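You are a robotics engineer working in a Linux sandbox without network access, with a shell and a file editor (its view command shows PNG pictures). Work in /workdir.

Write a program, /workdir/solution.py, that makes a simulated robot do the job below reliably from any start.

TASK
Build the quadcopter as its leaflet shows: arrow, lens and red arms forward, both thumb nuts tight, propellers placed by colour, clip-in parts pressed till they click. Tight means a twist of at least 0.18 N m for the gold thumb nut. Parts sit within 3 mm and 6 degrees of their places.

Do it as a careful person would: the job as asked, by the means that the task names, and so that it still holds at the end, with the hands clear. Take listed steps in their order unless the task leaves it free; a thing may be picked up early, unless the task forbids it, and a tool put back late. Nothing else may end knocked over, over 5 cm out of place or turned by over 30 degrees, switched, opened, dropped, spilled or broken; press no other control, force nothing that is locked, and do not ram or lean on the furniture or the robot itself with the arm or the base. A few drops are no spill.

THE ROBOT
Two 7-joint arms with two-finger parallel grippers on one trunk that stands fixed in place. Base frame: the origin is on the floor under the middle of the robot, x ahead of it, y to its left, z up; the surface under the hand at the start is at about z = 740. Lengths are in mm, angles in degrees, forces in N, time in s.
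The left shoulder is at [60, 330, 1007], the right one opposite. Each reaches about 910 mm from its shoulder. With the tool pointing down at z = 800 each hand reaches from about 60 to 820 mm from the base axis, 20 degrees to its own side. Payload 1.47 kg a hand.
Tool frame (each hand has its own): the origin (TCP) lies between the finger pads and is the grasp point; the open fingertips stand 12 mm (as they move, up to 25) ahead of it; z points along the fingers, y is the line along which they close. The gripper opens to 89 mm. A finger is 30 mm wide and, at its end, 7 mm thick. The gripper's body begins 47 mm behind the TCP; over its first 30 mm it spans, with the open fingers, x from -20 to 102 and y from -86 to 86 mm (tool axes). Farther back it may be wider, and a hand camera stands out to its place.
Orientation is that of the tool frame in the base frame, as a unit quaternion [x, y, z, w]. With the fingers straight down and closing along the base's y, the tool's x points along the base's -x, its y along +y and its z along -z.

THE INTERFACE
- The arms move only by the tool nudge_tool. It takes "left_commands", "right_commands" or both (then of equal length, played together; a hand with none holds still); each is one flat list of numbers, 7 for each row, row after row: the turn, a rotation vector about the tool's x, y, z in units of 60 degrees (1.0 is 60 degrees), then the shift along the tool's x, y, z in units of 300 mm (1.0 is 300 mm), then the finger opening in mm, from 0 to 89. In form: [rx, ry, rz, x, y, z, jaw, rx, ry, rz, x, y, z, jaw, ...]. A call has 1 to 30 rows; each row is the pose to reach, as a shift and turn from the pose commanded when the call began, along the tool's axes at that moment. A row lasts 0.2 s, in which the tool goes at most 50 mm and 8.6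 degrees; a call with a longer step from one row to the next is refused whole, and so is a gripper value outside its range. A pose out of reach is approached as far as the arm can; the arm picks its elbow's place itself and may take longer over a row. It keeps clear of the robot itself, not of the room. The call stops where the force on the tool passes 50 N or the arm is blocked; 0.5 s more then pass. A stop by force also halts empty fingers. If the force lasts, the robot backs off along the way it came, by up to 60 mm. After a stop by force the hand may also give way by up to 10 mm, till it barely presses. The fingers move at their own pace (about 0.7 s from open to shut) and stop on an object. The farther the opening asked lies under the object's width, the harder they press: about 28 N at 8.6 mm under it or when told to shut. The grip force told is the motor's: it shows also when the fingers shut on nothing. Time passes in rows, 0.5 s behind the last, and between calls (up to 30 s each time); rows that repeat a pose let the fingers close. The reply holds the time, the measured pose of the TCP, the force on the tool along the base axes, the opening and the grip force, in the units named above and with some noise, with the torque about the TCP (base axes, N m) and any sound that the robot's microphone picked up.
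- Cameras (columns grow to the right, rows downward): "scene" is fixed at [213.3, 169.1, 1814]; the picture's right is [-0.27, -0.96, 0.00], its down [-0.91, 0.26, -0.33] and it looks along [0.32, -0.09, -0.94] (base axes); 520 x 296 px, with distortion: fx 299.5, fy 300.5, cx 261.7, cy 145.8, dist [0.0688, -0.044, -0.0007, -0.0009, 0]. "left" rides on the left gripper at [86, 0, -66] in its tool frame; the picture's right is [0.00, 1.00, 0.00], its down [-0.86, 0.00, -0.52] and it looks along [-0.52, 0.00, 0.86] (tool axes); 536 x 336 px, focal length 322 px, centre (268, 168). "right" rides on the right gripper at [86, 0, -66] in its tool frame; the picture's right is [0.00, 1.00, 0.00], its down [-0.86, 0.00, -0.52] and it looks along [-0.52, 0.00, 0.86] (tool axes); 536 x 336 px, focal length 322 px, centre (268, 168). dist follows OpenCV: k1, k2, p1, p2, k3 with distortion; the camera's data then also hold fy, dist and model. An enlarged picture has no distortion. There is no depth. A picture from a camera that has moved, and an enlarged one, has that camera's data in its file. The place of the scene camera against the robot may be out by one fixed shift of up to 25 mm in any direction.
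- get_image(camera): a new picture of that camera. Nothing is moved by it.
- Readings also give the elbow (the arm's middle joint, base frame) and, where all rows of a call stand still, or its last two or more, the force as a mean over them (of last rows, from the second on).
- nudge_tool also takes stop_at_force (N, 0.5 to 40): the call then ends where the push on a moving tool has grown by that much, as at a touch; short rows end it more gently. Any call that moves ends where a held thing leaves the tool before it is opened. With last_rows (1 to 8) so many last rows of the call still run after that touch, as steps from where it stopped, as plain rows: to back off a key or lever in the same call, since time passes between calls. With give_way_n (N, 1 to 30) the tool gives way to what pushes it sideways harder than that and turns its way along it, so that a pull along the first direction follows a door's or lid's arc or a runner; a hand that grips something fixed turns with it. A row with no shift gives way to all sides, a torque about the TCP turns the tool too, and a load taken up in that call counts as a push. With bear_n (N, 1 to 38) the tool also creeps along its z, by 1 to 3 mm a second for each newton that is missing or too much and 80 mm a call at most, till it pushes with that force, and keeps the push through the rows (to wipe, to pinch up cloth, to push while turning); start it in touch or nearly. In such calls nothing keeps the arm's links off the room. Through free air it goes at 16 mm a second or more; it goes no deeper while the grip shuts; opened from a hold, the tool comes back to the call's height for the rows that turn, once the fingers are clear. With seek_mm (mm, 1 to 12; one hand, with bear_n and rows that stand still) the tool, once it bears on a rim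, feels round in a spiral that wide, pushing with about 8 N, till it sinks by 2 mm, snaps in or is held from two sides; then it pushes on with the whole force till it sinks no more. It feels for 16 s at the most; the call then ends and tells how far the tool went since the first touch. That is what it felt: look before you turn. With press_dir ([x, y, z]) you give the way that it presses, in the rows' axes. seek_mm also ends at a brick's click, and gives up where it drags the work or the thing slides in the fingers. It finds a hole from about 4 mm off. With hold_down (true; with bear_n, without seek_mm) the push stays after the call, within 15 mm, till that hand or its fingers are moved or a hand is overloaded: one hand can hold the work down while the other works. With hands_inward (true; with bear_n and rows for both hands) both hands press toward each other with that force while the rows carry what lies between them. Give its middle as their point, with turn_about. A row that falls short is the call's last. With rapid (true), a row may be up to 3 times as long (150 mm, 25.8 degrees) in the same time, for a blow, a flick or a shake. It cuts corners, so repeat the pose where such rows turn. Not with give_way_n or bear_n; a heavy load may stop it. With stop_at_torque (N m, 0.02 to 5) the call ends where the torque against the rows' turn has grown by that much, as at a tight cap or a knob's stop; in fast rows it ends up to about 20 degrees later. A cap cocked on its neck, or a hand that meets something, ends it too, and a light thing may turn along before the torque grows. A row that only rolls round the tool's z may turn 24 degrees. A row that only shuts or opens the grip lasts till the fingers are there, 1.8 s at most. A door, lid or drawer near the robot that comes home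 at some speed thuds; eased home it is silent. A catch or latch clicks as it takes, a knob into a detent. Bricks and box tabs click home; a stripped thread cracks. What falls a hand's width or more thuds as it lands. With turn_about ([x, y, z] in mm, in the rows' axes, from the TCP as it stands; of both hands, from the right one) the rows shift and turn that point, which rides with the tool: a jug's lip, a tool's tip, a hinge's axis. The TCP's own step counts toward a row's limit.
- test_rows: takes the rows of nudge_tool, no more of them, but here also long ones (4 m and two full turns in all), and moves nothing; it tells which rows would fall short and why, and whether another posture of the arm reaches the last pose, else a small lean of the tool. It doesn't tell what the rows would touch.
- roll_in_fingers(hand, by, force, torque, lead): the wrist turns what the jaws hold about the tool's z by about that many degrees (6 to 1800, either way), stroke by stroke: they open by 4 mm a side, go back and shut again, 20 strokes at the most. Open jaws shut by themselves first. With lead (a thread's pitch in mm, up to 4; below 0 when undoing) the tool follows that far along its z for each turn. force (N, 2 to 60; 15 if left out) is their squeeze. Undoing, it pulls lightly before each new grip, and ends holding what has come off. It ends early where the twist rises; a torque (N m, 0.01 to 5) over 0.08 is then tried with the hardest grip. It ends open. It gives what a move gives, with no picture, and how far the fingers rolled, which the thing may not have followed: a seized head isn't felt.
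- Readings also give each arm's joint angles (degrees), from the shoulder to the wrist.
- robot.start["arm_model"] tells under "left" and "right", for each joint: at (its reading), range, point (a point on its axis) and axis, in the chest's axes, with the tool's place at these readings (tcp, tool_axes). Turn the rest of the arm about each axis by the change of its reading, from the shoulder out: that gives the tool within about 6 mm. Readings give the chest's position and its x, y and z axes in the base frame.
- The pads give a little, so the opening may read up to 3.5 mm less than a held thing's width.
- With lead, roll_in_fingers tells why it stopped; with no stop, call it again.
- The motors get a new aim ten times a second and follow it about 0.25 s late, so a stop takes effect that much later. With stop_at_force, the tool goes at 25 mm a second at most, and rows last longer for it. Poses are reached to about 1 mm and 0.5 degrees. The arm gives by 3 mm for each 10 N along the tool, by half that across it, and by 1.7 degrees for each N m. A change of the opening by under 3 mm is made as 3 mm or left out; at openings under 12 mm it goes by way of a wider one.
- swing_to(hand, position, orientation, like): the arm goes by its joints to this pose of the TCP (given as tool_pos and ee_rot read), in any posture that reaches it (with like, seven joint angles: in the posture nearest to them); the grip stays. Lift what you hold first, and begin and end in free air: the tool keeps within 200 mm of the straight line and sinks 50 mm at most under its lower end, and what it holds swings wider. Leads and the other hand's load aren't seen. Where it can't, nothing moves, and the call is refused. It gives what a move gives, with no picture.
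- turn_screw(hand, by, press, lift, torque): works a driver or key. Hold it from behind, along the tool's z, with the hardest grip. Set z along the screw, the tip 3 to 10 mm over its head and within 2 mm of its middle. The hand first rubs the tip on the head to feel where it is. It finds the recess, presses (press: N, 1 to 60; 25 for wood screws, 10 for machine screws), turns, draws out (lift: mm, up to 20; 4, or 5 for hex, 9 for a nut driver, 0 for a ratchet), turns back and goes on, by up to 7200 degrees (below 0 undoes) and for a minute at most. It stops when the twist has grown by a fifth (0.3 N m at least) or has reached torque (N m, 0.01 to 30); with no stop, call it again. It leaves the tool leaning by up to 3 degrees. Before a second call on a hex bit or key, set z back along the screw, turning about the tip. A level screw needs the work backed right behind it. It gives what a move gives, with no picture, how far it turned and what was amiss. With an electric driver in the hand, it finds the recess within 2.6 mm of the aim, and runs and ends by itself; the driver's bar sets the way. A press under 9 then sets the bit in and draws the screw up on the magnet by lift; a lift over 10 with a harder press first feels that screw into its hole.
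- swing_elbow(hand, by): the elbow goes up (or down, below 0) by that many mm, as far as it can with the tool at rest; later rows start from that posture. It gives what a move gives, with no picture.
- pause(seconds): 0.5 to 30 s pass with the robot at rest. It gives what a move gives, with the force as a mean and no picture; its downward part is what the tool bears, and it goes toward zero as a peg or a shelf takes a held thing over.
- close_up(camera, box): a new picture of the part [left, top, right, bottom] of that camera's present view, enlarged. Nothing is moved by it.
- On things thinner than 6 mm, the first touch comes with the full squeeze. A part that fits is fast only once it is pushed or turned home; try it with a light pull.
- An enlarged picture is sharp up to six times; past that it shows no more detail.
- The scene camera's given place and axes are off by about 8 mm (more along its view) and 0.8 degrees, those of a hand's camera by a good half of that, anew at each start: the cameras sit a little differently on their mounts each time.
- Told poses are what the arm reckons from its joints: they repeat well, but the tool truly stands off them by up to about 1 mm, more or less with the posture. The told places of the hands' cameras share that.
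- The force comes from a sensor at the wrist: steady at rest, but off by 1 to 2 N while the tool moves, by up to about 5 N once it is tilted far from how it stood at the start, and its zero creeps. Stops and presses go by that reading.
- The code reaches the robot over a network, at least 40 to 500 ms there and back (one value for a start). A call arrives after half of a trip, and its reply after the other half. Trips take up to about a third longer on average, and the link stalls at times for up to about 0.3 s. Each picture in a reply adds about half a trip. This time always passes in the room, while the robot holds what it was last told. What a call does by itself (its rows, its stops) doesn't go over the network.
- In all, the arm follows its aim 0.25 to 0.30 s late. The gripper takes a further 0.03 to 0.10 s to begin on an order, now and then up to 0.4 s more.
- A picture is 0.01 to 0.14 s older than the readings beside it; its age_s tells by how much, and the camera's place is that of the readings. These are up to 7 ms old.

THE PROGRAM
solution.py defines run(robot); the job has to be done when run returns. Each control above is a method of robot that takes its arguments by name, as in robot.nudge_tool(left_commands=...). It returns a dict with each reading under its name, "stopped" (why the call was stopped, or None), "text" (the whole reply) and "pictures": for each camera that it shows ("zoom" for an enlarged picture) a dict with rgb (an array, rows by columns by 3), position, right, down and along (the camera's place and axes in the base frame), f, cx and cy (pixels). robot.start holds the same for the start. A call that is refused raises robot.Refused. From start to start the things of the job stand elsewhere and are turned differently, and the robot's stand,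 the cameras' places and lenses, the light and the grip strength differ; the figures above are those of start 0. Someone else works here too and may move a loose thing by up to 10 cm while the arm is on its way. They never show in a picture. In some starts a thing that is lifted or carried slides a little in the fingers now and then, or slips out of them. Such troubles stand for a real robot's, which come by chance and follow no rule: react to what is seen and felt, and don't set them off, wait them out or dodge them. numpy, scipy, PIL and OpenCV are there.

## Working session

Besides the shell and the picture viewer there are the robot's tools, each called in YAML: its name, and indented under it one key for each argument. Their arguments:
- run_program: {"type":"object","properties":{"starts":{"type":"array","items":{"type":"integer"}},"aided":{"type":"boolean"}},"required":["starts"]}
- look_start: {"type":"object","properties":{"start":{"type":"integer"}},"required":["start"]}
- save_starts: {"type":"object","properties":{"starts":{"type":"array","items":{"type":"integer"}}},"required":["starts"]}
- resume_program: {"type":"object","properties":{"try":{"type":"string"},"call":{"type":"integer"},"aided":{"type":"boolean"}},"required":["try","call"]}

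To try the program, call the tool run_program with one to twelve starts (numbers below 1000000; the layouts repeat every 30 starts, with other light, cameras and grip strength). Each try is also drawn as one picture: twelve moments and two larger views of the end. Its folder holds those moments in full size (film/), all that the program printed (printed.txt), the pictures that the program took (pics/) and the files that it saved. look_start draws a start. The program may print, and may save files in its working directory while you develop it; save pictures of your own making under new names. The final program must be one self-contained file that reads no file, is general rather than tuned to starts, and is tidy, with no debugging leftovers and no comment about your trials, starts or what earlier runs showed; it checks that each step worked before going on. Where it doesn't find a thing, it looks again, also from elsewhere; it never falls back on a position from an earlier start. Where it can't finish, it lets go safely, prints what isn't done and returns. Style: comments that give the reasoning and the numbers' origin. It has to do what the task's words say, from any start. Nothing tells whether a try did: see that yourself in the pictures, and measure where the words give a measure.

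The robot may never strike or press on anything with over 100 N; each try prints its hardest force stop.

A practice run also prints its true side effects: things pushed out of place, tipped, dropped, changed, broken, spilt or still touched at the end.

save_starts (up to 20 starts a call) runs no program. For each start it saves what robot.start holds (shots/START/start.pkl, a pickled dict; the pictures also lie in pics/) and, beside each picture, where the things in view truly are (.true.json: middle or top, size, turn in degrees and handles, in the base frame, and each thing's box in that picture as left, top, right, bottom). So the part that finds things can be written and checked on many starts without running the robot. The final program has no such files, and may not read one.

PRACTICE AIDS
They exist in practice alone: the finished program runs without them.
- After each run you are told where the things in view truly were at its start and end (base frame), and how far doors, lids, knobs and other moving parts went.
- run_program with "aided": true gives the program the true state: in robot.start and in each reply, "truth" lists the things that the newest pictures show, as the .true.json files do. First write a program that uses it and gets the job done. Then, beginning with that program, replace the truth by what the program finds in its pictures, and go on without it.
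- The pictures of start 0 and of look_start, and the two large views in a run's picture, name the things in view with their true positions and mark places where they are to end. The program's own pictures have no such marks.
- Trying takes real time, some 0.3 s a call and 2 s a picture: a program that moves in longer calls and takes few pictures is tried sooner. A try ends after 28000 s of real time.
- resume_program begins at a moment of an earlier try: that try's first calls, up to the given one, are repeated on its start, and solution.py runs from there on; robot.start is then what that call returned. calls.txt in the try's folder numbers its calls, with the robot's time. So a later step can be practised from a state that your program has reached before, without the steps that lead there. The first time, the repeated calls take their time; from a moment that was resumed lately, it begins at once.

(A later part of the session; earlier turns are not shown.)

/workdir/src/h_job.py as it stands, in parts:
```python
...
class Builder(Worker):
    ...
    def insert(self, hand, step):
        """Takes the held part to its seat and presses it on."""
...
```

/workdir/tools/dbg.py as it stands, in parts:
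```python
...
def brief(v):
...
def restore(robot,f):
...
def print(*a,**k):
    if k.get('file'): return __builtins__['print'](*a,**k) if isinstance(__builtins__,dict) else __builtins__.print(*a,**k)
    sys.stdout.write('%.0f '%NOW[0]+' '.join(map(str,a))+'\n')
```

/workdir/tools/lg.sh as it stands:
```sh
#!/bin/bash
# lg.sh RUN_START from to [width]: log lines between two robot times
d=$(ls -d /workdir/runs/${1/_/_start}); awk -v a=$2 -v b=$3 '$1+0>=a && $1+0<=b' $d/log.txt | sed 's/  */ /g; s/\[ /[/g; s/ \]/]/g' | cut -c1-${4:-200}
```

```bash
cd /workdir && cat src/h_job.py; cat tools/dbg.py
```

```text
# ---------------------------------------------------------------------------
# The job
# ---------------------------------------------------------------------------
class Step:
    """One part to mount.

    seat: its pose in the hub's frame. entry: how far over the seat it first meets what guides it.
    clips: whether it clicks. lean: how far the tool may lean meanwhile.
    """

    def __init__(self, name, kind, seat, entry, clips, lean=25):
        self.name, self.kind, self.entry, self.clips, self.lean = name, kind, entry, clips, lean
        # Push fits take up to 30 N. The other parts slide on, and a nut takes its thread, at 5 N or so.
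        self.push = 35 if clips else 9
        # Arms and top plate have some play on their pins, so what goes on them is aimed at them.
        self.bases = ARMS if kind in PROPELLERS else [PLATE] if kind is BATTERY else []
        turns = kind.folds or 24
        self.seats = [seat @ turn(Z, 360 * k / turns) for k in range(turns)]


CORNERS = {"front right": 45, "front left": 135, "rear left": 225, "rear right": 315}
# In the leaflet's order. The propellers lie across their arms, where the fingers have most room.
STEPS = (
    [Step("flight controller", CONTROLLER, shift(z=12), 5.3, True)]
    + [Step(corner + " arm", RED_ARM if "front" in corner else WHITE_ARM, turn(Z, angle) @ shift(100), 17, False)
       for corner, angle in CORNERS.items()]
    + [Step("top plate", PLATE, shift(z=34), 14.5, False)]
    + [Step(end + " thumb nut", NUT, shift(0, y, 37), 11.5, False) for end, y in (("front", 56), ("rear", -56))]
    + [Step("battery", BATTERY, shift(z=37), 11, True), Step("GPS mast", MAST, shift(0, -87, 12), 21, True, 70),
       Step("nose camera", CAMERA, shift(0, 90, 12), 9.5, True)]
    + [Step(corner + " propeller", kind, turn(Z, CORNERS[corner]) @ shift(150, 0, 52.4) @ turn(Z, 90), 9.6, True)
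       for corner, kind in (("front right", ORANGE), ("rear left", ORANGE), ("front left", GREEN), ("rear right", GREEN))])

THREAD, LEAD = 4.8, 0.8  # a nut takes its thread this far over its seat, and goes down this much a turn
TIGHT = 0.28  # N m: the 0.18 asked for, and twice the error of the wrist's reading
TRIES = 6
# Where a part is tried when it stands on the rim of its seat, in mm toward the camera and
# sideways. A seat catches a part from about 1.2 mm off, and depth is what a picture tells worst.
GROPES = [(0, 0), (1.5, 0), (-1.5, 0), (0, 1.5), (0, -1.5), (3, 0), (-3, 0)]
# Spots over which six pictures, each about 720 by 450 mm, cover the bench; and others between them.
FIRST_LOOKS = [(420, 350), (740, 380), (720, 40), (480, -20), (420, -350), (740, -380)]
SECOND_LOOKS = [(x, y) for y, xs in ((450, (380, 600, 800)), (170, (760, 560, 340)),
                                     (-170, (340, 560, 760)), (-480, (800, 600, 380))) for x in xs]


class Builder(Worker):
    # -- getting ready --

    def get_to_know(self):
        """Surveys the bench and calibrates both cameras on the hub plate."""
        bench, self.bench.things = self.bench, []
        by_hand = self.overview(FIRST_LOOKS)
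        for hand, pictures in by_hand.items():
            hand.grey = bench_grey(pictures)
            for picture in pictures:
                picture.balance(hand.grey)
        pictures = sum(by_hand.values(), [])
        bench.find_leaflets(pictures)
        bench.take_stock(pictures, [HUB], together=False)
        if not bench.all_of(HUB):
            bench.take_stock(sum(self.overview(SECOND_LOOKS, 330).values(), []), [HUB], together=False)
        if not bench.all_of(HUB):
            raise Trouble("the hub plate is nowhere to be seen")
        levels = []
        for hand in (self.rig.right, self.rig.left):
            views = self.views(hand, bench.hub, [(330, -110, 22), (210, -50, 30), (230, 10, 12), (420, 60, 15), (220, 120, 30)])
            hand.correction, T, count, _ = calibrate(views, HUB.shape, bench.hub.T)
            if count < 3:
                raise Trouble("the hub plate didn't show clearly enough")
            bench.move_hub(T)
            levels.append(T[2, 3])
            for picture in by_hand[hand]:
                picture.camera = picture.told @ hand.correction
        bench.level = np.mean(levels)
        bench.find_leaflets(pictures)
        bench.take_stock(pictures, BOARDS + PARTS)
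        if bench.missing():
            bench.take_stock(sum(self.overview(SECOND_LOOKS, 330).values(), []), BOARDS + PARTS)
        self.ready = True

    def look_again(self):
        """A new survey; where something is missing then, another from nearer and from other places."""
        for spots, distance in ((FIRST_LOOKS, 430), (SECOND_LOOKS, 330)):
            pictures = sum(self.overview(spots, distance).values(), [])
            self.bench.refresh(pictures)
            self.bench.take_stock(pictures, PARTS)
            if not self.bench.missing():
                return

    def clear(self, site, *but):
        """Moves the loose parts, but for these kinds, out of the way of a quadcopter built there."""
        self.bench.kept_free = [(step.kind.shape, site @ step.seats[0]) for step in STEPS] + [(HUB.shape, site)]
        for thing in self.planner.in_the_way(site):
            if thing.kind not in but:
                pictures = self.locate(thing, self.nearest_hand(thing.middle))
                pick = self.planner.relay(thing, None, thing.kind.rests)
                if pick:
                    self.take(pick, pictures)
                    self.lay_aside(pick.hand)

    def settle_hub(self):
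        """Draws the hub plate to where both hands reach all of the finished quadcopter."""
        planner, hub = self.planner, self.bench.hub
        site = planner.site()
        if site is None:
            return
        self.clear(site)
        for pick in itertools.islice(planner.picks(hub, self.rig.hands), 40):
            goals = sorted((site, site @ turn(Z, 180)), key=lambda T: abs(pick.hand.roll(T @ pick.grasp.T)))
            goals = [T for T in goals if planner.can_set(pick.hand, T @ pick.grasp.T, pick.grasp.pinch.width, hub)]
            if goals:
                self.take(pick, [])
                self.put_down(pick.hand, goals[0])
                return self.find_hub(self.views(pick.hand, hub, [(260, 0, 18)]), 4)
        raise Trouble("the hub plate can't be taken")

    def find_hub(self, pictures, mm=2.0):
        if not self.bench.fit_built(pictures, mm):
            raise Trouble("the quadcopter isn't where it was")

    # -- one part --

    def fetch(self, step):
        """Ends with a part in a hand, held so that it can go to its seat; returns that hand."""
        bench, planner, kind = self.bench, self.planner, step.kind
        for _ in range(5):
            if not bench.loose(kind):
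                raise Trouble(f"no {kind.name} is in sight")
            plans = {thing: planner.direct(thing, step, self.rig.hands) for thing in bench.loose(kind)}
            thing = min(plans, key=lambda thing: (plans[thing].cost if plans[thing] else 50) - 100 * thing.seen)
            pictures = self.locate(thing, plans[thing].hand if plans[thing] else self.nearest_hand(thing.middle))
            direct = planner.direct(thing, step, self.rig.hands)
            relay = None if direct and direct.cost < 5 else planner.relay(thing, step, kind.rests[:1])
            if relay and direct and (thing.laid or relay.cost > direct.cost - 1):
                relay = None
            pick = relay or direct or planner.handover(thing, step)
            if pick is None:
                pick = relay = planner.relay(thing, step, kind.rests)
            if pick is None:
                raise Trouble(f"the fingers can't get at the {kind.name}")
            self.take(pick, pictures)
            hand = pick.hand if pick in (relay, direct) else self.hand_over(pick.hand, step)
            if pick is not relay and self.seat_of(hand, step) is not None:
                return hand
            self.lay_aside(hand, step)
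            thing.laid = True
        raise Trouble(f"no good hold was found on the {kind.name}")

    def seat_of(self, hand, step):
        """The seat to which the held part can go as it is held, or None."""
        tool, pinch = inv(hand.load.T), hand.load.pinch
        if not pinch.firm or lean_of(tool) > step.lean + 12:
            return None
        return self.planner.seat_for(hand, tool, pinch.width, step.seats, spare=-1.5)

    def aim(self, hand, step, seat):
        """Looks at the held part and its seat in one picture, so that the camera's errors cancel."""
        bench, load = self.bench, hand.load
        over = bench.hub.T @ seat @ inv(load.T)
        # Right over its motor, a propeller and the fingers would hide the shaft.
        hover = pose(over[:3, 1] * 28 * (step.kind in PROPELLERS) + Z * max(step.entry + 14, 45 - seat[2, 3])) @ over
        if gap(hand.tool, hover)[0] < 60:
            hand.follow([shift(z=max(0, hover[2, 3] - hand.tool[2, 3])) @ hand.tool, hover], mm=15)
        else:
            self.travel(hand, hover)
        picture = hand.picture()
        if not self.check_load(hand, picture) or self.seat_of(hand, step) is None:
            raise Trouble(f"the {step.kind.name} has shifted in the fingers")
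        picture.hands.append((step.kind.shape, picture.tool @ load.T))
        self.find_hub([picture])
        hand.tool = picture.tool
        bases = [thing for thing in bench.built() if thing.kind in step.bases]
        if not bases:
            return bench.hub.T @ seat
        base = min(bases, key=lambda thing: norm(thing.seat[:2, 3] - seat[:2, 3]))
        picture.blockers = bench.hiders(base)
        fit = fit_pose(base.kind.shape, base.T, [picture], stiffness((0.3, 0.3, 0.8), (0.7, 0.7, 0.3)), (2.5, 1.5, 1, 0.7))
        return fit.T @ inv(base.seat) @ seat

    def push(self, hand, home, force, rim=np.inf):
        """Lowers the tool from free air and presses, till a click, that force or 5 mm under the height home.

        More than rim over home it presses lightly only. Returns how far over home it got.
        """
        zero, clicks, trace = hand.force, self.rig.clicks, []
        for _ in range(40):
            load, height = hand.force - zero, hand.tool[2, 3] - home
            trace.append('%.1f:%.0f' % (height, load[2]))
            if self.rig.clicks > clicks or height < -4.5 or load[2] > (min(force, 11) if height > rim else force):
                break
            if load[2] < 1.2 and height > 1:
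                hand.follow([shift(z=-height - 3) @ hand.tool], mm=3, stop_at_force=3)
            else:
                # The arm gives 0.15 mm to a newton from the side; most of that is given up at each step.
                hand.nudge([shift(*0.1 * load[:2], -1.5) @ hand.tool] * 2)
        log('PUSH', *trace, 'CLICK' * (self.rig.clicks - clicks), load)
        # The spring is taken out of the arm, all but 4 N, or it would plunge when the fingers open.
        hand.nudge([shift(*0.1 * load[:2], 0.28 * max(0, load[2] - 4)) @ hand.tool] * 2)
        return height

    def insert(self, hand, step):
        """Takes the held part to its seat and presses it on."""
        load, clicks = hand.load, self.rig.clicks
        seat = self.seat_of(hand, step)
        # Heights are known to within 2 mm, so a part that gets this low is surely in its guide.
        rim = max(step.entry - 3, 4)
        for ahead, aside in GROPES:
            goal = self.aim(hand, step, seat) @ inv(load.T)
            goal = pose(carry(turn(Z, yaw_of(goal)), (ahead, aside, 0))) @ goal
            hand.follow([shift(z=step.entry + 12) @ goal, shift(z=step.entry + 5) @ goal], mm=8, stop_at_force=5)
            if gap(hand.tool, shift(z=step.entry + 5) @ goal)[0] > 3:
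                raise Trouble(f"something is in the way of the {step.name}")
            height = self.push(hand, goal[2, 3], step.push, rim)
            self.mind_load(hand)
            if height < rim:
                break
        else:
            raise Trouble(f"the {step.name} didn't go onto its seat")
        thing = load.thing
        thing.T, thing.step, thing.seat = self.bench.hub.T @ seat, step, seat
        self.bench.things.append(thing)
        self.let_go(hand, load.pinch.width)
        thing.fast = self.rig.clicks > clicks if step.clips else abs(height) < 2.5 and step.kind is not NUT
        self.rise(hand)
        return thing

    def verify(self, thing):
        """Makes sure by sight that a part stands over its seat; if it doesn't, it counts as loose again."""
        hand, bench = min(self.rig.hands, key=lambda hand: hand.parked), self.bench
        T = shift(z=THREAD * (thing.kind is NUT and not thing.rolled))
        for second in (False, True):
            pictures = self.views(hand, thing, [(230, -45, 25), (230, 45, 35)], 90) if second else [self.picture_of(hand, None)]
            if bench.fit_built(pictures, 2):
                for picture in pictures:
                    picture.blockers = bench.hiders(thing)
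                fit = fit_pose(thing.kind.shape, T @ thing.T, pictures, stiffness(2, 1.5), (3, 2, 1, 0.7))
                off = inv(T @ thing.T) @ fit.T
                if fit.share > 0.4 and norm(off[:2, 3]) < 3 and angle_between(off[:3, 2], Z) < 6:
                    return
        self.find_hub(pictures)
        thing.T = fit.T
        thing.step, thing.seat, thing.fast = None, None, False
        raise Trouble(f"the {thing.kind.name} doesn't stand in its place")

    def press_on(self, thing, force):
        """Presses on a mounted part with shut fingers; returns how far over its seat it stands."""
        plan = self.planner.fingertip(thing)
        if plan is None:
            raise Trouble(f"no fingertip gets at the {thing.step.name}")
        hand, T = plan
        hand.jaw = 0.0
        self.travel(hand, shift(z=45) @ T)
        was = self.bench.hub.T
        self.find_hub([self.picture_of(hand, None)])
        T = self.bench.hub.T @ inv(was) @ T
        self.slide(hand, shift(z=thing.step.entry + 5) @ T, slow=True)
        height = self.push(hand, T[2, 3], force)
        self.rise(hand)
        return height

    def tighten(self, nut):
        """One hand holds the quadcopter by a far arm, or it would turn along; the other runs the nut down."""
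        for turner in sorted(self.rig.hands, key=lambda hand: hand.parked):
            plan = self.planner.steadying(turner, nut)
            if plan:
                break
        else:
            raise Trouble("the hands have no room to turn the nut and hold the quadcopter")
        over, pick = plan
        turner.jaw = NUT.shape.high[0] * 2 + 12
        self.travel(turner, shift(z=35) @ over)
        self.grip(pick, [], alone=False)
        left = max(0, THREAD - nut.rolled / 360 * LEAD)
        picture = self.picture_of(turner, carry(nut.T, NUT.shape.points), nut)
        fit = fit_pose(NUT.shape, shift(z=left) @ nut.T, [picture], stiffness(0.5, (1.5, 1.5, 0.3)), (3, 2, 1, 0.7))
        if fit.share < 0.35:
            raise Trouble("the thumb nut isn't on its stud")
        over = shift(*(fit.T - nut.T)[:2, 3]) @ over
        self.slide(turner, shift(z=left) @ over, slow=True)
        for _ in range(5):
            # The fingers follow the nut down, but no farther than its seat.
            lead = LEAD * np.clip((turner.tool[2, 3] - over[2, 3]) / 2, 0.05, 1)
            reply = self.rig.call("roll_in_fingers", hand=turner.name, by=1800, force=15, torque=TIGHT, lead=float(lead))
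            nut.rolled += abs(reply.get("fingers rolled", 0))
            log('ROLL', rel(over, turner.tool), reply[turner.name + '_torque'], reply['stopped'], pick.hand.force, nut.rolled)
            if reply["stopped"]:
                break
        self.let_go(turner, 28)
        self.let_go(pick.hand, pick.grasp.pinch.width)
        self.rise(turner)
        self.park(pick.hand)
        if "torque asked" not in (reply["stopped"] or ""):
            raise Trouble("the thumb nut didn't come tight")
        # A twist that rises after far too few turns may be a jam.
        if nut.rolled < 0.6 * 360 * THREAD / LEAD and self.press_on(nut, 4) > 2.5:
            raise Trouble("the thumb nut is stuck over its seat")
        nut.fast = True

    def mount(self, step):
        thing = self.bench.mounted(step)
        if thing is None:
            self.clear(self.bench.hub.T, step.kind)
            thing = self.insert(self.fetch(step), step)
        if not (step.clips and thing.fast):
            self.verify(thing)
        if step.kind is NUT:
            self.tighten(thing)
        elif not thing.fast:
            clicks = self.rig.clicks
            height = self.press_on(thing, step.push)
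            thing.fast = self.rig.clicks > clicks if step.clips else abs(height) < 2.5
            if not thing.fast:
                raise Trouble(f"the {step.name} doesn't go home")

    def inspect(self):
        """Every clip that was heard to take has to hold still."""
        clipped = [thing for thing in self.bench.built() if thing.step and thing.step.clips]
        for thing in reversed(clipped):
            if self.rig.clicks < len(clipped) and thing.kind is not CONTROLLER:
                self.verify(thing)
                self.press_on(thing, thing.step.push)

    # -- when something goes wrong --

    def empty_hands(self):
        for hand in self.rig.hands:
            load = hand.load
            if load and load.thing in self.bench.things:
                self.let_go(hand, load.pinch.width)
        for hand in self.rig.hands:
            self.rise(hand)
        for hand in self.rig.hands:
            if hand.load:
                self.lay_aside(hand)

    def persist(self, action, *arguments):
        """Tries an action again and again, each time with empty hands and after a fresh look."""
        for attempt in range(TRIES):
            try:
                if attempt:
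                    self.empty_hands()
                    if self.ready:
                        self.look_again()
                action(*arguments)
                return True
            except Exception as trouble:  # also a refused call, or a fit that has nothing to go by
                print(f"Trouble: {trouble}.")
        return False

    def undone(self):
        return [step for step in STEPS if not getattr(self.bench.mounted(step), "fast", False)]

    def build(self):
        going = self.persist(self.get_to_know) and self.persist(self.settle_hub)
        return self.go_on(going)

    def go_on(self, going=True):
        # The last check may find a part gone from its seat; there is a second round for that.
        for _ in range(2):
            going = going and all(self.persist(self.mount, step) for step in self.undone())
            going = going and self.persist(self.inspect)
        self.ready = False
        self.persist(self.stand_back)
        return self.undone()

    def stand_back(self):
        self.empty_hands()
        for hand in self.rig.hands:
            self.park(hand)


def run(robot):
    undone = Builder(robot).build()
    print("Not done: " + ", ".join(step.name for step in undone) + "." if undone else "The quadcopter is built.")
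# ---- development wrapper: logs and pictures ----
import pickle,re,time,sys,os,traceback
np.set_printoptions(precision=1,suppress=True,linewidth=170)
LOGF=open('log.txt','w'); DEP=[0]; NOW=[0.0,0]; PN=[0]
def log(*a): print('%4.0f'%NOW[0],' '*DEP[0]+' '.join(map(str,a)),file=LOGF,flush=True)
def extra(r):
    return ' | '.join(l[:230] for l in r['text'].split('\n') if not re.match(r'(time|left_|right_|chest|truth|(left|right) joints allow)',l) and l.strip() and 'picture' not in l)
def show(T): return '%s y%.0f t%.0f'%(T[:3,3],heading(T[:3,0]),angle_between(T[:3,2],Z))
def rel(A,B):
    v=twist(inv(A)@B); return 'd%s r%s'%(v[3:],np.degrees(v[:3]))
SN={id(k.shape):k.name for k in PARTS+BOARDS}
def brief(v):
    if isinstance(v,Hand): return v.name
    if isinstance(v,Thing): return '%s@%s'%(v.kind.name,show(v.T))
    if isinstance(v,(Step,Kind)): return v.name
    if isinstance(v,Pick): return 'Pick(%s w%.0f mid%s lean%.0f inpart%.0f roll%.0f spare%d cost%.1f)'%(v.hand.name,v.grasp.pinch.width,v.grasp.pinch.middle,lean_of(v.thing.T@v.grasp.T),lean_of(v.grasp.T),v.hand.roll(v.thing.T@v.grasp.T),v.spare,v.cost)
    if isinstance(v,np.ndarray) and v.shape==(4,4): return show(v)
    if isinstance(v,Fit): return 'Fit(%.2f)'%v.share
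    if isinstance(v,tuple): return '('+', '.join(map(brief,v))+')'
    if isinstance(v,list): return '[%d]'%len(v)
    if isinstance(v,(bool,int,float,str,np.bool_)) or v is None: return str(v)
    return ''
_call=Rig.call
def call(self,control,**k):
    NOW[1]+=1
    try: r=_call(self,control,**k)
    except Exception as e:
        log('#%d'%NOW[1],control,'REFUSED',str(e)[:200]); raise
    NOW[0]=self.time; x=extra(r).replace('the force on the tool changed by as much as was asked; the commanded pose now lies on the row\'s line, as far along as the tool got','touch')
    if x and not x.endswith('touch') and control not in('close_up','get_image'):
        h=self.left if 'left_commands' in k or k.get('hand')=='left' else self.right
        log('#%d'%NOW[1],control,x,'F',h.force,'open',h.opening)
    if 'pictures' in r and r['pictures']: self.lastpic=list(r['pictures'].values())[0]
    return r
Rig.call=call
PICS=[]
_picture=Hand.picture
def picture(self,*a,**k):
    p=_picture(self,*a,**k); PN[0]+=1; p.n=PN[0]; p.drawn=[]
    pickle.dump(dict(data={k:v for k,v in self.rig.lastpic.items() if k!='rgb'},jpg=cv2.imencode('.png',p.raw)[1],correction=self.correction,grey=self.grey,opening=self.opening,hand=self.name),open('p%03d.pkl'%p.n,'wb'))
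    return p
Hand.picture=picture
FITS=open('fits.pkl','wb'); QUIET=[0]
_fit=fit_pose
def pack(bodies): return [(SN.get(id(s)) or s.solids,T) for s,T in bodies]
def fit_pose(shape,T,pictures,prior,reaches=(4,2,1)):
    f=_fit(shape,T,pictures,prior,reaches)
    if not QUIET[0] and not (sys._getframe(1).f_code.co_name=='check_load' and reaches[0]==4):
        log('fit',SN.get(id(shape),'quad'),[p.n for p in pictures],'%.2f/%.0f'%(f.share,f.matched),rel(T,f.T))
        pickle.dump(dict(kind=SN.get(id(shape),'quad'),solids=None if id(shape) in SN else shape.solids,T=T,out=f.T,prior=prior,reaches=reaches,pics=[(p.n,p.camera,pack(p.hands),pack(p.blockers)) for p in pictures]),FITS); FITS.flush()
    return f
def quiet(fn,say=None):
    def w(*a,**k):
        QUIET[0]+=1
        try: r=fn(*a,**k)
        finally: QUIET[0]-=1
        if say and not QUIET[0]: say(a,r)
        return r
    return w
recognise=quiet(recognise,lambda a,r:log('recognise',a[0].name,r and ('%.2f/%.0f'%(r.share,r.matched),show(r.T))))
calibrate=quiet(calibrate,lambda a,r:log('calibrate',[p.n for p in a[0]],rel(np.eye(4),r[0]),show(r[1]),r[2:]))
Bench.take_stock=quiet(Bench.take_stock,lambda a,r:log('stock',[p.n for p in a[1]],'; '.join('%s %s%s'%(t.kind.name,t.middle.round(),'%.2f'%t.fit.share if hasattr(t,'fit') else '') for t in a[0].things if t.seat is None and t.kind in a[2]),'MISSING',[k.name for k in a[2] if len(a[0].all_of(k))<k.count]))
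def traced(cls,name,result=False,inner=False):
    fn=getattr(cls,name)
    def w(self,*a,**k):
        if QUIET[0]: return fn(self,*a,**k)
        t0=time.process_time(); s=name+'('+', '.join(filter(None,map(brief,a)))+')'
        if not result: log(s,'#%d'%NOW[1])
        DEP[0]+=1; QUIET[0]+=inner
        try: r=fn(self,*a,**k)
        except Exception as e:
            if not hasattr(e,'logged'): e.logged=1; log('TROUBLE',e,'in',name, '' if isinstance(e,Trouble) else traceback.format_exc())
            raise
        finally: DEP[0]-=1; QUIET[0]-=inner
        if result: log(name if len(s)>60 else s,'->',brief(r),'%.1fs'%(time.process_time()-t0) if time.process_time()-t0>1 else '')
        return r
    setattr(cls,name,w)
for n in ('locate','take','put_down','hand_over','insert','settle_hub','look_again','tighten','press_on','empty_hands','mount','get_to_know'):
    if hasattr(Builder,n): traced(Builder,n)
for n in ('relay','handover','site','meeting','steadying'): traced(Planner,n,True,True)
def snapshot(b,name):
    rig=b.rig
    st=dict(start={k:v for k,v in rig.robot.start.items() if k not in('pictures','text','truth')},calls=NOW[1],clicks=rig.clicks,
        hands={h.name:(h.correction,h.grey,h.parked) for h in rig.hands},level=b.bench.level,leaflets=[s.solids for s,_ in b.bench.leaflets],
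        things=[(t.kind.name,{k:(STEPS.index(v) if k=='step' and v else v) for k,v in t.__dict__.items() if k not in('kind','fit')}) for t in b.bench.things],kept=pack(b.bench.kept_free))
    st['start']['pictures']={k:dict(v,rgb=v['rgb'][:,:,:0]) for k,v in rig.robot.start['pictures'].items()}
    pickle.dump(st,open(name+'.pkl','wb'))
KN={k.name:k for k in PARTS+BOARDS}
class Fake:
    def __init__(s,robot,start): s.r=robot; s.start=start
    def __getattr__(s,n): return getattr(s.r,n)
def restore(robot,f):
    st=pickle.load(open(f,'rb')); b=Builder(Fake(robot,st['start'])); NOW[1]=st['calls']; b.rig.clicks=st.get('clicks',0); b.ready=True
    if robot is not None: b.rig.call('pause',seconds=.5)
    for h in b.rig.hands: h.correction,h.grey,h.parked=st['hands'][h.name]; h.jaw=h.opening
    b.bench.level=st['level']; b.bench.leaflets=[(Shape(s),np.eye(4)) for s in st['leaflets']]
    b.bench.kept_free=[(KN[n].shape,T) for n,T in st['kept']]
    for n,d in st['things']:
        t=Thing(KN[n],None); t.__dict__.update(d); t.step=None if t.step is None else STEPS[t.step]; b.bench.things.append(t)
    return b
_mount=Builder.mount
def mount(self,step):
    snapshot(self,'s%02d_%d'%(STEPS.index(step),NOW[1])); return _mount(self,step)
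Builder.mount=mount
_settle=Builder.settle_hub
def settle(self):
    snapshot(self,'s_hub_%d'%NOW[1]); return _settle(self)
Builder.settle_hub=settle
_again=Builder.look_again
def again(self):
    snapshot(self,'s_look_%d'%NOW[1]); return _again(self)
Builder.look_again=again
def print(*a,**k):
    if k.get('file'): return __builtins__['print'](*a,**k) if isinstance(__builtins__,dict) else __builtins__.print(*a,**k)
    sys.stdout.write('%.0f '%NOW[0]+' '.join(map(str,a))+'\n')
```

```bash
cd /workdir && cat runs/017_start62/printed.txt; tools/lg.sh 017_62 1230 1420 230
```

```text
1324 Trouble: the green propeller slipped out of the fingers.
1379 Trouble: no green propeller is in sight.
1438 Trouble: no green propeller is in sight.
1499 Trouble: no green propeller is in sight.
1554 Trouble: no green propeller is in sight.
1614 Trouble: no green propeller is in sight.
1617 Not done: rear right propeller.
1233 fit green propeller [104, 105] 0.97/605 d[0.4 -0.9 -0.3] r[-0.2 0.1 -0.1]
1233 recognise green propeller ('0.97/605', '[565.8 -352.2 755.2] y88 t0')
1233 fit green propeller [104, 105] 0.97/605 d[-0. -0. -0.] r[-0. -0. -0.]
1233 fit green propeller [104, 105] 0.84/527 d[0. 0. -0.1] r[-0. -0.1 -0.]
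1233 take(Pick(right w16 mid[0. 0. 7.3] lean0 inpart0 roll-89 spare8 cost1.2), [2]) #634
1239 fit green propeller [106] 0.96/284 d[-0.3 0.5 0.1] r[1.3 0. 0.]
1239 fit green propeller [104, 105, 106] 0.96/884 d[0.1 0.4 -0.9] r[0.3 -0. 0.]
1246 fit green propeller [107] 0.85/149 d[0. 0.1 0.8] r[0.1 -0.2 -0.4]
1246 insert(right, front left propeller) #642
1252 fit green propeller [108] 0.94/165 d[-0.2 0.1 -0.] r[0.3 0.6 0.1]
1252 fit quad [108] 0.75/690 d[0.2 -0.8 -0.] r[-0.4 -0.1 -0.1]
1252 fit red arm [108] 0.65/180 d[0.5 -0.3 -0.] r[-0. 0. -0.8]
1274 #662 nudge_tool heard: snap F [-2.6 -3.7 15.2] open 16.0
1274 PUSH 13.3:0 2.1:1 2.1:1 2.1:1 2.2:0 2.1:0 2.1:1 2.1:1 2.1:1 2.2:0 2.1:1 2.1:1 2.1:2 1.2:8 1.1:12 1.1:13 0.4:16 CLICK [-2.2 -3.7 16.5]
1278 mount(rear right propeller) #665
1278 locate(green propeller@[600.4 -239.8 742.2] y96 t6, right) #665
1284 fit green propeller [109, 110] 0.84/517 d[0.2 1.1 1.6] r[2.1 -3.4 0.8]
1284 recognise green propeller ('0.90/557', '[599.6 -238.8 754.6] y-83 t177')
1284 fit green propeller [109, 110] 0.91/558 d[-0. 0. 0.1] r[-0. -0. -0.]
1284 fit green propeller [109, 110] 0.84/517 d[0.1 -0.2 -0.3] r[-1.3 0.3 -0.1]
1284 relay -> None 
1284 handover -> Pick(right w16 mid[0. 0. 7.3] lean3 inpart180 roll86 spare8 cost1.8) 
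1284 take(Pick(right w16 mid[0. 0. 7.3] lean3 inpart180 roll86 spare8 cost1.8), [2]) #669
1288 fit green propeller [111] 0.98/289 d[0.4 -0.6 -0.1] r[0.3 -0. -0.2]
1288 fit green propeller [109, 110, 111] 0.94/859 d[0. -0.5 -1.] r[0.2 0.3 -0.]
1297 fit green propeller [112] 0.91/148 d[-0.6 -0.1 -0.4] r[-0. -0.3 0.2]
1297 hand_over(right, rear right propeller) #677
1297 meeting -> (, [540. 0. 1000.] y-139 t110) 
1300 fit green propeller [113] 0.95/155 d[0.1 0.1 -0.1] r[-0. 0.8 0.2]
1304 fit green propeller [114] 0.95/60 d[0.2 0.1 -0.2] r[0.4 0.2 0.2]
1316 fit green propeller [115] 0.79/55 d[-1. -0.3 -0.5] r[0.1 -0.4 -0.4]
1316 put_down(left, [375.1 280. 790.1] y180 t45) #689
1324 TROUBLE the green propeller slipped out of the fingers in put_down 
1324 empty_hands() #692
1325 look_again() #693
1343 fit quad [119, 120] 0.68/1969 d[-1.2 1.3 0.] r[0.3 -0.1 0.4]
1343 stock [116, 117, 118, 119, 120, 121] hub plate [375. -23. 764.]0.78 MISSING ['green propeller']
1379 fit quad [128, 127] 0.71/2670 d[0.4 -0.5 -1.1] r[0.2 0.4 -0.3]
1379 stock [122, 123, 124, 125, 126, 127, 128, 129, 130, 131, 132, 133] hub plate [375. -23. 763.]0.78 MISSING ['green propeller']
1379 mount(rear right propeller) #732
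1379 TROUBLE no green propeller is in sight in mount 
1379 empty_hands() #732
1379 look_again() #732
1402 fit quad [137, 138] 0.68/1959 d[-0.5 0.4 0.1] r[0.3 0. 0.4]
1402 stock [134, 135, 136, 137, 138, 139] hub plate [375. -23. 764.]0.78 MISSING ['green propeller']
```

```bash
cd /workdir && cat runs/017_start67/printed.txt; tools/lg.sh 017_67 90 260 260
```

```text
160 Trouble: the flight controller has shifted in the fingers.
210 Trouble: the fingers didn't close on the flight controller as they should.
484 Trouble: the fingers can't get at the top plate.
524 Trouble: the fingers can't get at the top plate.
562 Trouble: the fingers can't get at the top plate.
601 Trouble: the fingers can't get at the top plate.
637 Trouble: the fingers can't get at the top plate.
676 Trouble: the fingers can't get at the top plate.
682 Not done: top plate, front thumb nut, rear thumb nut, battery, GPS mast, nose camera, front right propeller, rear left propeller, front left propeller, rear right propeller.
 91 fit hub plate [18] 0.75/318 d[0.1 -0.1 -0.4] r[-0.7 -0. -0.2]
 91 put_down(right, [380. 40. 739.3] y60 t0) #44
 104 fit quad [19] 0.81/994 d[-0.3 0.2 0.5] r[-0.2 0.1 0.2]
 104 mount(flight controller) #52
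 104 locate(flight controller@[895.8 -316.1 738.8] y97 t2, right) #52
 115 fit flight controller [20, 21] 0.93/331 d[0.5 0.2 0.5] r[2. -2. 0.4]
 115 relay -> Pick(right w32 mid[0. 0. 11.] lean29 inpart30 roll7 spare8 cost2.8) 
 115 take(Pick(right w32 mid[0. 0. 11.] lean29 inpart30 roll7 spare8 cost2.8), [2]) #56
 120 fit flight controller [22] 0.87/165 d[0. 0.9 0.7] r[-0.7 0. -0.1]
 120 fit flight controller [20, 21, 22] 0.90/494 d[0.1 1. 0.8] r[-0.2 -0.2 0.1]
 128 fit flight controller [23] 0.99/137 d[-0.1 -0.8 -0.1] r[-1.2 0.4 -0.6]
 128 put_down(right, [390. -260. 739.3] y60 t0) #64
 139 locate(flight controller@[389.3 -260.3 740.7] y60 t0, right) #69
 145 fit flight controller [24, 25] 0.99/373 d[-0.4 -1. 0.] r[-0. -1.2 -0.3]
 145 take(Pick(right w32 mid[0. 0. 11.] lean1 inpart0 roll-41 spare8 cost1.5), [2]) #74
 149 fit flight controller [26] 0.89/166 d[-0.1 -0.3 0.5] r[-1. 0.9 0.2]
 149 fit flight controller [24, 25, 26] 0.96/541 d[0. -0. 0.1] r[-0.2 0.1 0.]
 156 fit flight controller [27] 0.86/105 d[-0.1 0.1 1.4] r[-1.5 0.5 -0.2]
 156 insert(right, flight controller) #82
 160 fit flight controller [28] 0.88/108 d[-0. -0.1 0.5] r[1.2 0.2 -0.2]
 160 TROUBLE the flight controller has shifted in the fingers in insert 
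 160 empty_hands() #85
 162 put_down(right, [390. -260. 739.3] y90 t0) #86
 171 look_again() #91
 193 fit quad [32, 29] 0.70/1192 d[0. 0.4 -0.8] r[-0. -0.1 -0.]
 193 fit top plate [30, 31] 0.87/1127 d[0.1 -0.1 -0.1] r[-0.1 0.2 -0.1]
 193 fit red arm [29, 32] 0.77/672 d[-0.2 -0.1 0.4] r[-0. 0.1 -0.]
 193 fit red arm [30, 31] 0.67/462 d[0.3 -0.3 0.3] r[-0.6 -0.4 0.2]
 193 fit white arm [30, 29, 31] 0.81/729 d[-0.1 0.5 -0.2] r[0.9 0. -0.]
 193 fit white arm [30, 31] 0.91/593 d[0. 0. -0.3] r[0.1 0.1 0.]
 193 fit orange propeller [34, 32] 0.94/525 d[0.1 0.1 0.2] r[0. -0.1 0.1]
 193 fit orange propeller [32, 33] 0.77/515 d[0.1 -0.4 0.] r[0.1 -0.1 -0.2]
 193 fit green propeller [34, 33, 32] 0.97/795 d[-0.3 -0. -0.1] r[-0.4 0.1 -0.1]
 193 fit green propeller [32, 31, 33] 0.93/699 d[-0.2 -0. -1.] r[-0. -0.4 -0.1]
 193 fit battery [34, 31] 0.79/469 d[0.3 0.2 -0.6] r[-0.7 -0.4 -0.5]
 193 fit thumb nut [34, 31] 0.99/203 d[-0.3 0.2 -0.1] r[0.3 0.4 -0.1]
 193 fit thumb nut [34] 0.98/84 d[0.2 0.3 -0.1] r[-0.5 0.4 -0.]
 193 fit nose camera [31, 30] 0.97/233 d[0. 0.4 -0.2] r[1. -0.8 -0.3]
 193 fit GPS mast [34] 1.00/208 d[-0.4 -0. -0.1] r[-0.3 -0. -0.2]
 193 fit flight controller [33, 32] 0.92/357 d[-0.5 1.1 -0.8] r[-0.6 0.2 0.3]
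 193 stock [29, 30, 31, 32, 33, 34] top plate [905. 347. 756.]0.86; red arm [459. 187. 763.]0.78; red arm [682. 338. 776.]0.69; white arm [627. 335. 776.]0.80; white arm [739. 341. 778.]0.89; orange propeller [658. -275. 762.]0.94; orange propeller [460. -167.
 193 mount(flight controller) #106
 193 locate(flight controller@[390.3 -260.1 741.8] y90 t0, right) #106
 200 fit flight controller [35, 36] 0.94/358 d[-0.2 0.4 -0.6] r[-0.4 -0.7 0.1]
 200 take(Pick(right w32 mid[0. 0. 11.] lean1 inpart0 roll-11 spare8 cost1.4), [2]) #110
 203 fit flight controller [37] 0.93/175 d[0.1 -0.2 -0.3] r[-1. 0.3 -0.]
 203 fit flight controller [35, 36, 37] 0.92/526 d[0. -0.1 -0.1] r[-0.3 0.3 0.1]
 210 TROUBLE the fingers didn't close on the flight controller as they should in take 
 210 empty_hands() #117
 211 look_again() #118
 231 fit quad [41, 38] 0.70/1257 d[0. 0.1 -0.] r[-0. -0. -0.1]
 231 fit top plate [39, 40] 0.86/1134 d[0.1 -0.7 -0.9] r[-0.6 0.4 0.]
 231 fit red arm [38, 41] 0.77/673 d[0.1 -0.2 1.] r[0. 0. 0.]
 231 fit red arm [39, 40] 0.75/519 d[1. -0.5 0.7] r[-0.6 -1.8 -0.5]
 231 fit white arm [39, 38, 40] 0.80/727 d[0.4 0.6 -0.1] r[0.9 -0.2 -0.2]
 231 fit white arm [39, 40] 0.91/593 d[-0.8 -0. -3.3] r[0.1 1.4 -0.1]
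 231 fit orange propeller [43, 41] 0.91/546 d[-0.1 0.3 0.1] r[0.3 -0.1 0.]
 231 fit orange propeller [41, 42] 0.76/509 d[0.3 -0.6 0.] r[-0. -0.2 -0.2]
 231 fit green propeller [43, 42, 41] 0.95/843 d[-0.3 0.2 -0.] r[-0.7 0.2 -0.1]
 231 fit green propeller [41, 40, 42] 0.94/695 d[-0.1 0. -1.1] r[0.5 -0.4 -0.1]
 231 fit battery [43, 40] 0.77/457 d[-0.2 0.5 -0.5] r[-0.2 -0.3 -0.2]
 231 fit thumb nut [43, 40] 0.98/203 d[-0.9 0. -0.2] r[0.3 1.2 0.2]
 231 fit thumb nut [43] 0.90/74 d[0.4 0.1 -0.1] r[-0.2 0.5 0.]
 231 fit nose camera [40, 39] 0.97/242 d[0.1 0.4 -0.8] r[1.4 0.3 0.2]
 231 fit GPS mast [43] 1.00/208 d[-0.5 -0.2 0.2] r[-0.3 -0.3 -0.2]
 231 fit flight controller [42, 41] 0.00/0 d[-0.1 0. -0.] r[-0. -0. 0.]
 231 stock [38, 39, 40, 41, 42, 43] top plate [905. 347. 756.]0.86; red arm [459. 187. 763.]0.78; red arm [682. 338. 776.]0.69; white arm [627. 335. 776.]0.80; white arm [739. 341. 778.]0.89; orange propeller [658. -275. 762.]0.94; orange propeller [460. -167.
 231 mount(flight controller) #132
 231 locate(flight controller@[339.3 -211.7 740.5] y90 t1, right) #132
 238 fit flight controller [44, 45] 0.89/344 d[0.1 -0.7 0.6] r[0.7 -0.3 -0.2]
 238 take(Pick(right w32 mid[0. 0. 11.] lean1 inpart0 roll-23 spare8 cost1.4), [2]) #136
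 242 fit flight controller [46] 0.93/174 d[0. 0. 0.1] r[-0.7 0.2 -0.]
 242 fit flight controller [44, 45, 46] 0.90/518 d[0. -0. 0.2] r[-0.1 -0. -0.]
 249 fit flight controller [47] 0.82/104 d[-0. -0.1 0.3] r[0.6 0.3 -0.1]
 249 insert(right, flight controller) #144
 253 fit flight controller [48] 0.79/100 d[-0. -0.2 0.2] r[-0.6 0.1 0.]
 253 fit quad [48] 0.74/491 d[0.3 -0.7 0.3] r[0.1 0.1 0.]
```

```bash
cd /workdir && ls tools runs; for f in dev truth; do echo "--- $f"; cat tools/$f.py; done; sed -n 675,695p runs/017_start62/calls.txt | cut -c1-220
```

```text
runs:
002_start1
004_start0
005_start0
006_start0
007_start0
007_start1
007_start10
007_start11
007_start2
007_start3
007_start4
007_start5
007_start6
007_start7
007_start8
007_start9
008_start0
009_start1
010_start1
011_start24
012_start11
012_start13
012_start2
012_start3
012_start5
012_start7
013_start24
014_start24
015_start24
016_start24
017_start60
017_start62
017_start67
017_start69

tools:
build.py
dbg.py
dev.py
e1.py
e2.py
e3.py
e4.py
e5.py
explib.py
g1.py
g2.py
g3.py
g4.py
g5.py
g6.py
g7.py
g8.py
lg.sh
lint.py
mont.py
shapefit.py
t1.py
t2.py
t3.py
t4.py
t5.py
t6.py
truth.py
vf.py
x1.py
x2.py
x3.py
x4.py
x5.py
xlib.py
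xr.py
--- dev
import pickle,glob,sys,os
import numpy as np,cv2
np.set_printoptions(precision=2,suppress=True,linewidth=170)
def load_src(upto='z'):
    ns={}
    for f in sorted(glob.glob('/workdir/src/*.py')):
        if os.path.basename(f)[0]<=upto: exec(compile(open(f).read(),f,'exec'),ns)
    return ns
def pk(f): return pickle.load(open(f,'rb'))
def draw(S,pic,items,sc=2,reach=None):
    im=cv2.resize(np.clip(pic.rgb*140,0,255).astype(np.uint8)[:,:,::-1],None,fx=sc,fy=sc,interpolation=cv2.INTER_CUBIC)
    for shape,T in items:
        P=S['outline'](shape,T,pic)[0]
        px=pic.project(S['carry'](T,P))[0]
        col=[(255,0,255)]*len(px)
        if reach:
            P,pl,ln,cl=S['find_edges'](shape,T,pic,reach)
            miss=((S['carry'](T,P)-pic.camera[:3,3])*pl).sum(1)
            col=[(0,255,0) if c>.15 and abs(m)<.4 else (0,255,255) if c>.15 else (255,0,255) for c,m in zip(cl,miss)]
        for q,c in zip(px,col): cv2.circle(im,tuple(np.round(((q+.5)*sc-.5)*16).astype(int)),int(16*(1.2 if sc>1 else .6)),c,-1,cv2.LINE_AA,4)
    return im
def ortho(S,pic,T,x0,x1,y0,y1,res=6,grid=10):
    xs=np.arange(x0,x1,1/res); ys=np.arange(y1,y0,-1/res)
    P=np.stack(np.meshgrid(xs,ys)+(np.zeros((len(ys),len(xs))),),-1)
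    im=S['sample'](pic.rgb,pic.project(S['carry'](T,P))[0]); im=np.clip(im**.8*150,0,255).astype(np.uint8)[:,:,::-1].copy()
    o=im.copy()
    for x in range(int(np.ceil(x0/grid))*grid,int(x1),grid):
        u=int(round((x-x0)*res)); cv2.line(o,(u,0),(u,im.shape[0]),(0,255,255),1); cv2.putText(im,str(x),(u+1,10),0,.35,(0,255,255),1); cv2.putText(o,str(x),(u+1,10),0,.35,(0,255,255),1)
    for y in range(int(np.ceil(y0/grid))*grid,int(y1),grid):
        v=int(round((y1-y)*res)); cv2.line(o,(0,v),(im.shape[1],v),(0,255,255),1); cv2.putText(im,str(y),(1,v-1),0,.35,(0,255,255),1); cv2.putText(o,str(y),(1,v-1),0,.35,(0,255,255),1)
    return cv2.addWeighted(im,.7,o,.3,0)
def grid(ims,cols,out='/workdir/view/m.png'):
    H=max(i.shape[0] for i in ims); W=max(i.shape[1] for i in ims); rows=(len(ims)+cols-1)//cols
    o=np.zeros((rows*H,cols*W,3),np.uint8)
    for k,im in enumerate(ims): o[k//cols*H:k//cols*H+im.shape[0],k%cols*W:k%cols*W+im.shape[1]]=im
    cv2.imwrite(out,o)
def kept(S,f):
    d=pk(f); C=d['told']
    p=S['Picture'](dict(f=d['f'],cx=d['centre'][0],cy=d['centre'][1],position=C[:3,3],right=C[:3,0],down=C[:3,1],along=C[:3,2],rgb=d['rgb']),np.eye(4),(135,135,135))
    p.camera=d['camera']; p.blockers=[(S['Shape'](s),T) for s,T in d['blockers']]; p.items=d['items']; return p
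--- truth
import json,glob,pickle
def truth(s):
    out={}
    things=[]
    for c in ('scene','left','right'):
        try: d=json.load(open(f'/workdir/shots/{s}/pics/000_{c}.true.json'))
        except FileNotFoundError: continue
        for t in d['things']:
            k=(t['name'],tuple(t['centre']))
            if k not in out: out[k]=t
    return list(out.values())
if __name__=='__main__':
    import sys
    for s in sys.argv[1:]:
        print('---',s)
        st=pickle.load(open(f'/workdir/shots/{s}/start.pkl','rb'))
        p=st['pictures']['scene']
        print(p['position'],p['along'],p['f'],p['rgb'].shape,st['left_tool_pos'],st['right_tool_pos'],st['chest position'])
        for t in sorted(truth(s),key=lambda t:t['name']):
            print('  %-26s'%t['name'],t['centre'],'yaw',t['yaw'],'tilt',t['tilt'],t['foot_top_z'],t['size'],{k:v for k,v in t.items() if k not in('name','centre','yaw','tilt','foot_top_z','size','box')})
675 1294.7 s nudge_tool
676 1296.7 s nudge_tool
677 1296.9 s get_image
678 1299.7 s swing_to
679 1299.9 s get_image
680 1302.7 s swing_to
681 1304.0 s nudge_tool
682 1304.4 s close_up
683 1306.7 s nudge_tool
684 1307.8 s nudge_tool
685 1309.7 s nudge_tool
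686 1311.4 s nudge_tool
687 1312.7 s nudge_tool
688 1315.5 s swing_to
689 1315.7 s close_up
690 1319.3 s swing_to
691 1320.6 s nudge_tool
692 1324.2 s nudge_tool
693 1325.4 s nudge_tool
694 1327.1 s swing_to
695 1327.3 s get_image
```

```bash
cd /workdir && python3 tools/truth.py 7 | cut -c1-190; cat > tools/off.py <<'EOF'
# offline harness: exec solution (dev build) in a scratch dir
import os,sys,glob,subprocess
os.environ['OMP_NUM_THREADS']='1'
os.makedirs('/tmp/off',exist_ok=True); os.chdir('/tmp/off')
G={}
for f in sorted(glob.glob('/workdir/src/*.py'))+['/workdir/tools/dbg.py']:
    exec(compile(open(f).read(),f,'exec'),G)
G['print']=print
globals().update({k:v for k,v in G.items() if not k.startswith('__')})
EOF
cat > /tmp/a.py <<'EOF'
import sys; sys.path.insert(0,'/workdir/tools')
from off import *
b=restore(None,glob.glob('/workdir/runs/017_start67/s_hub*')[0])
for t in b.bench.things: print(brief(t),t.middle)
print([s.low for s,_ in b.bench.leaflets],[s.high for s,_ in b.bench.leaflets])
EOF
python3 /tmp/a.py
```

```text
--- 7
[ 385.9  132.8 1787.4] [ 0.2213 -0.0632 -0.9732] 358.6 (296, 520, 3) [381.4, 90.0, 1085.7] [402.7, -228.3, 1091.2] [0.1, 0.1, 1007.0]
  clip-in battery            [717.0, -189.0, 761.0] yaw 63.0 tilt 0 [748.0, 774.0] [34.0, 68.0, 26.0] {}
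  flight controller          [894.0, -315.0, 748.0] yaw 97.0 tilt 0 [740.0, 756.0] [32.0, 32.0, 16.0] {}
  gold thumb nut             [712.0, -277.0, 759.0] yaw 90.0 tilt 0 [748.0, 770.0] [26.0, 26.0, 22.0] {}
  gold thumb nut             [712.0, -335.0, 759.0] yaw 90.0 tilt 0 [748.0, 770.0] [26.0, 26.0, 22.0] {}
  gps mast                   [787.0, -436.0, 762.0] yaw -1.0 tilt 90 [740.0, 784.0] [44.0, 44.0, 85.0] {}
  green push-on propeller    [607.0, -275.0, 761.0] yaw 0.0 tilt 0 [754.0, 769.0] [18.0, 152.0, 15.0] {}
  green push-on propeller    [578.0, -139.0, 747.0] yaw 83.0 tilt 0 [740.0, 755.0] [18.0, 152.0, 15.0] {}
  nose camera                [745.0, 52.0, 755.0] yaw -108.0 tilt 0 [740.0, 770.0] [26.0, 32.0, 30.0] {}
  orange push-on propeller   [460.0, -167.0, 749.0] yaw 87.0 tilt 97 [738.0, 760.0] [18.0, 152.0, 15.0] {}
  orange push-on propeller   [657.0, -275.0, 761.0] yaw 0.0 tilt 0 [754.0, 769.0] [18.0, 152.0, 15.0] {}
  quadcopter hub plate       [537.0, -11.0, 764.0] yaw 88.0 tilt 0 [740.0, 787.0] [119.0, 205.0, 47.0] {}
  red motor arm              [458.0, 187.0, 766.0] yaw -105.0 tilt 5 [730.0, 803.0] [136.0, 32.0, 62.0] {}
  red motor arm              [682.0, 338.0, 779.0] yaw 93.0 tilt 0 [748.0, 809.0] [136.0, 32.0, 62.0] {}
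  top plate                  [904.0, 347.0, 757.0] yaw -73.0 tilt 8 [739.0, 775.0] [92.0, 136.0, 14.0] {}
  white motor arm            [626.0, 335.0, 779.0] yaw 93.0 tilt 0 [748.0, 809.0] [136.0, 32.0, 62.0] {}
  white motor arm            [738.0, 341.0, 779.0] yaw 93.0 tilt 0 [748.0, 809.0] [136.0, 32.0, 62.0] {}
hub plate@[540.1 -10.1 739. ] y88 t0 [537.7 -10.  763.2]
arm board@[705.4 339.1 739.3] y3 t0 [705.4 339.1 749.3]
propeller board@[ 647.8 -274.9  739.3] y0 t0 [ 647.8 -274.9  753.3]
top plate@[903.7 347.3 749.2] y107 t9 [904.8 347.3 756.1]
red arm@[457.5 183.  732.5] y-105 t5 [459.4 187.4 763.1]
red arm@[682.  339.  745.1] y94 t2 [681.8 338.1 776.1]
white arm@[626.1 337.1 745.3] y93 t1 [626.6 335.5 776.3]
white arm@[737.8 343.3 746.8] y93 t1 [738.6 341.2 777.8]
orange propeller@[ 657.5 -275.3  755. ] y90 t0 [ 657.6 -275.3  762.2]
orange propeller@[ 460.5 -174.1  750.2] y-177 t96 [ 460.1 -166.9  749.4]
green propeller@[ 607.6 -275.4  754.7] y90 t1 [ 607.6 -275.4  761.9]
green propeller@[ 578.6 -139.4  740.9] y173 t1 [ 578.5 -139.4  748.2]
battery@[ 717.5 -189.3  746.9] y64 t3 [ 717.8 -188.8  759.9]
thumb nut@[ 712.5 -274.5  748.2] y-1 t7 [ 712.4 -275.8  759.1]
thumb nut@[ 712.3 -335.1  770. ] y-179 t175 [ 711.8 -334.2  759.1]
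nose camera@[740.1  54.9 740.9] y-110 t3 [745.2  52.6 755.8]
GPS mast@[ 829.9 -437.8  757. ] y82 t89 [ 787.7 -437.4  757.6]
flight controller@[ 895.8 -316.1  738.8] y97 t2 [ 895.6 -315.9  746.8]
[array([800.8, 546.3, 739.3]), array([801.5,  13.4, 739.3]), array([ 801. , -201.5,  739.3]), array([ 802.4, -173.3,  739.3]), array([ 760.8, -749.1,  739.3])] [array([1050.8,  746.6, 1019.3]), array([1051.5,  235.3, 1019.3]), array([1051. ,  262.1, 1019.3]), array([1052.4,  -28. , 1019.3]), array([1010.8, -599.2, 1019.3])]
```

```bash
cd /workdir && ls runs/017_start67 | head -20; ls runs/017_start67/film; python3 - <<'EOF'
import pickle,cv2,numpy as np
ims=[]
for n in range(1,7):
    d=pickle.load(open('/workdir/runs/017_start67/p%03d.pkl'%n,'rb')); ims.append(cv2.imdecode(d['jpg'],1)[:,:,::-1])
o=np.vstack([np.hstack(ims[:3]),np.hstack(ims[3:])]); cv2.imwrite('/workdir/view/m.png',o)
EOF
```

```text
calls.txt
film
film.png
fits.pkl
log.txt
p001.pkl
p002.pkl
p003.pkl
p004.pkl
p005.pkl
p006.pkl
p007.pkl
p008.pkl
p009.pkl
p010.pkl
p011.pkl
p012.pkl
p013.pkl
p014.pkl
p015.pkl
00_0s.png
01_30s.png
02_56s.png
03_103s.png
04_139s.png
05_174s.png
06_217s.png
07_273s.png
08_338s.png
09_446s.png
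10_554s.png
11_682s.png
```

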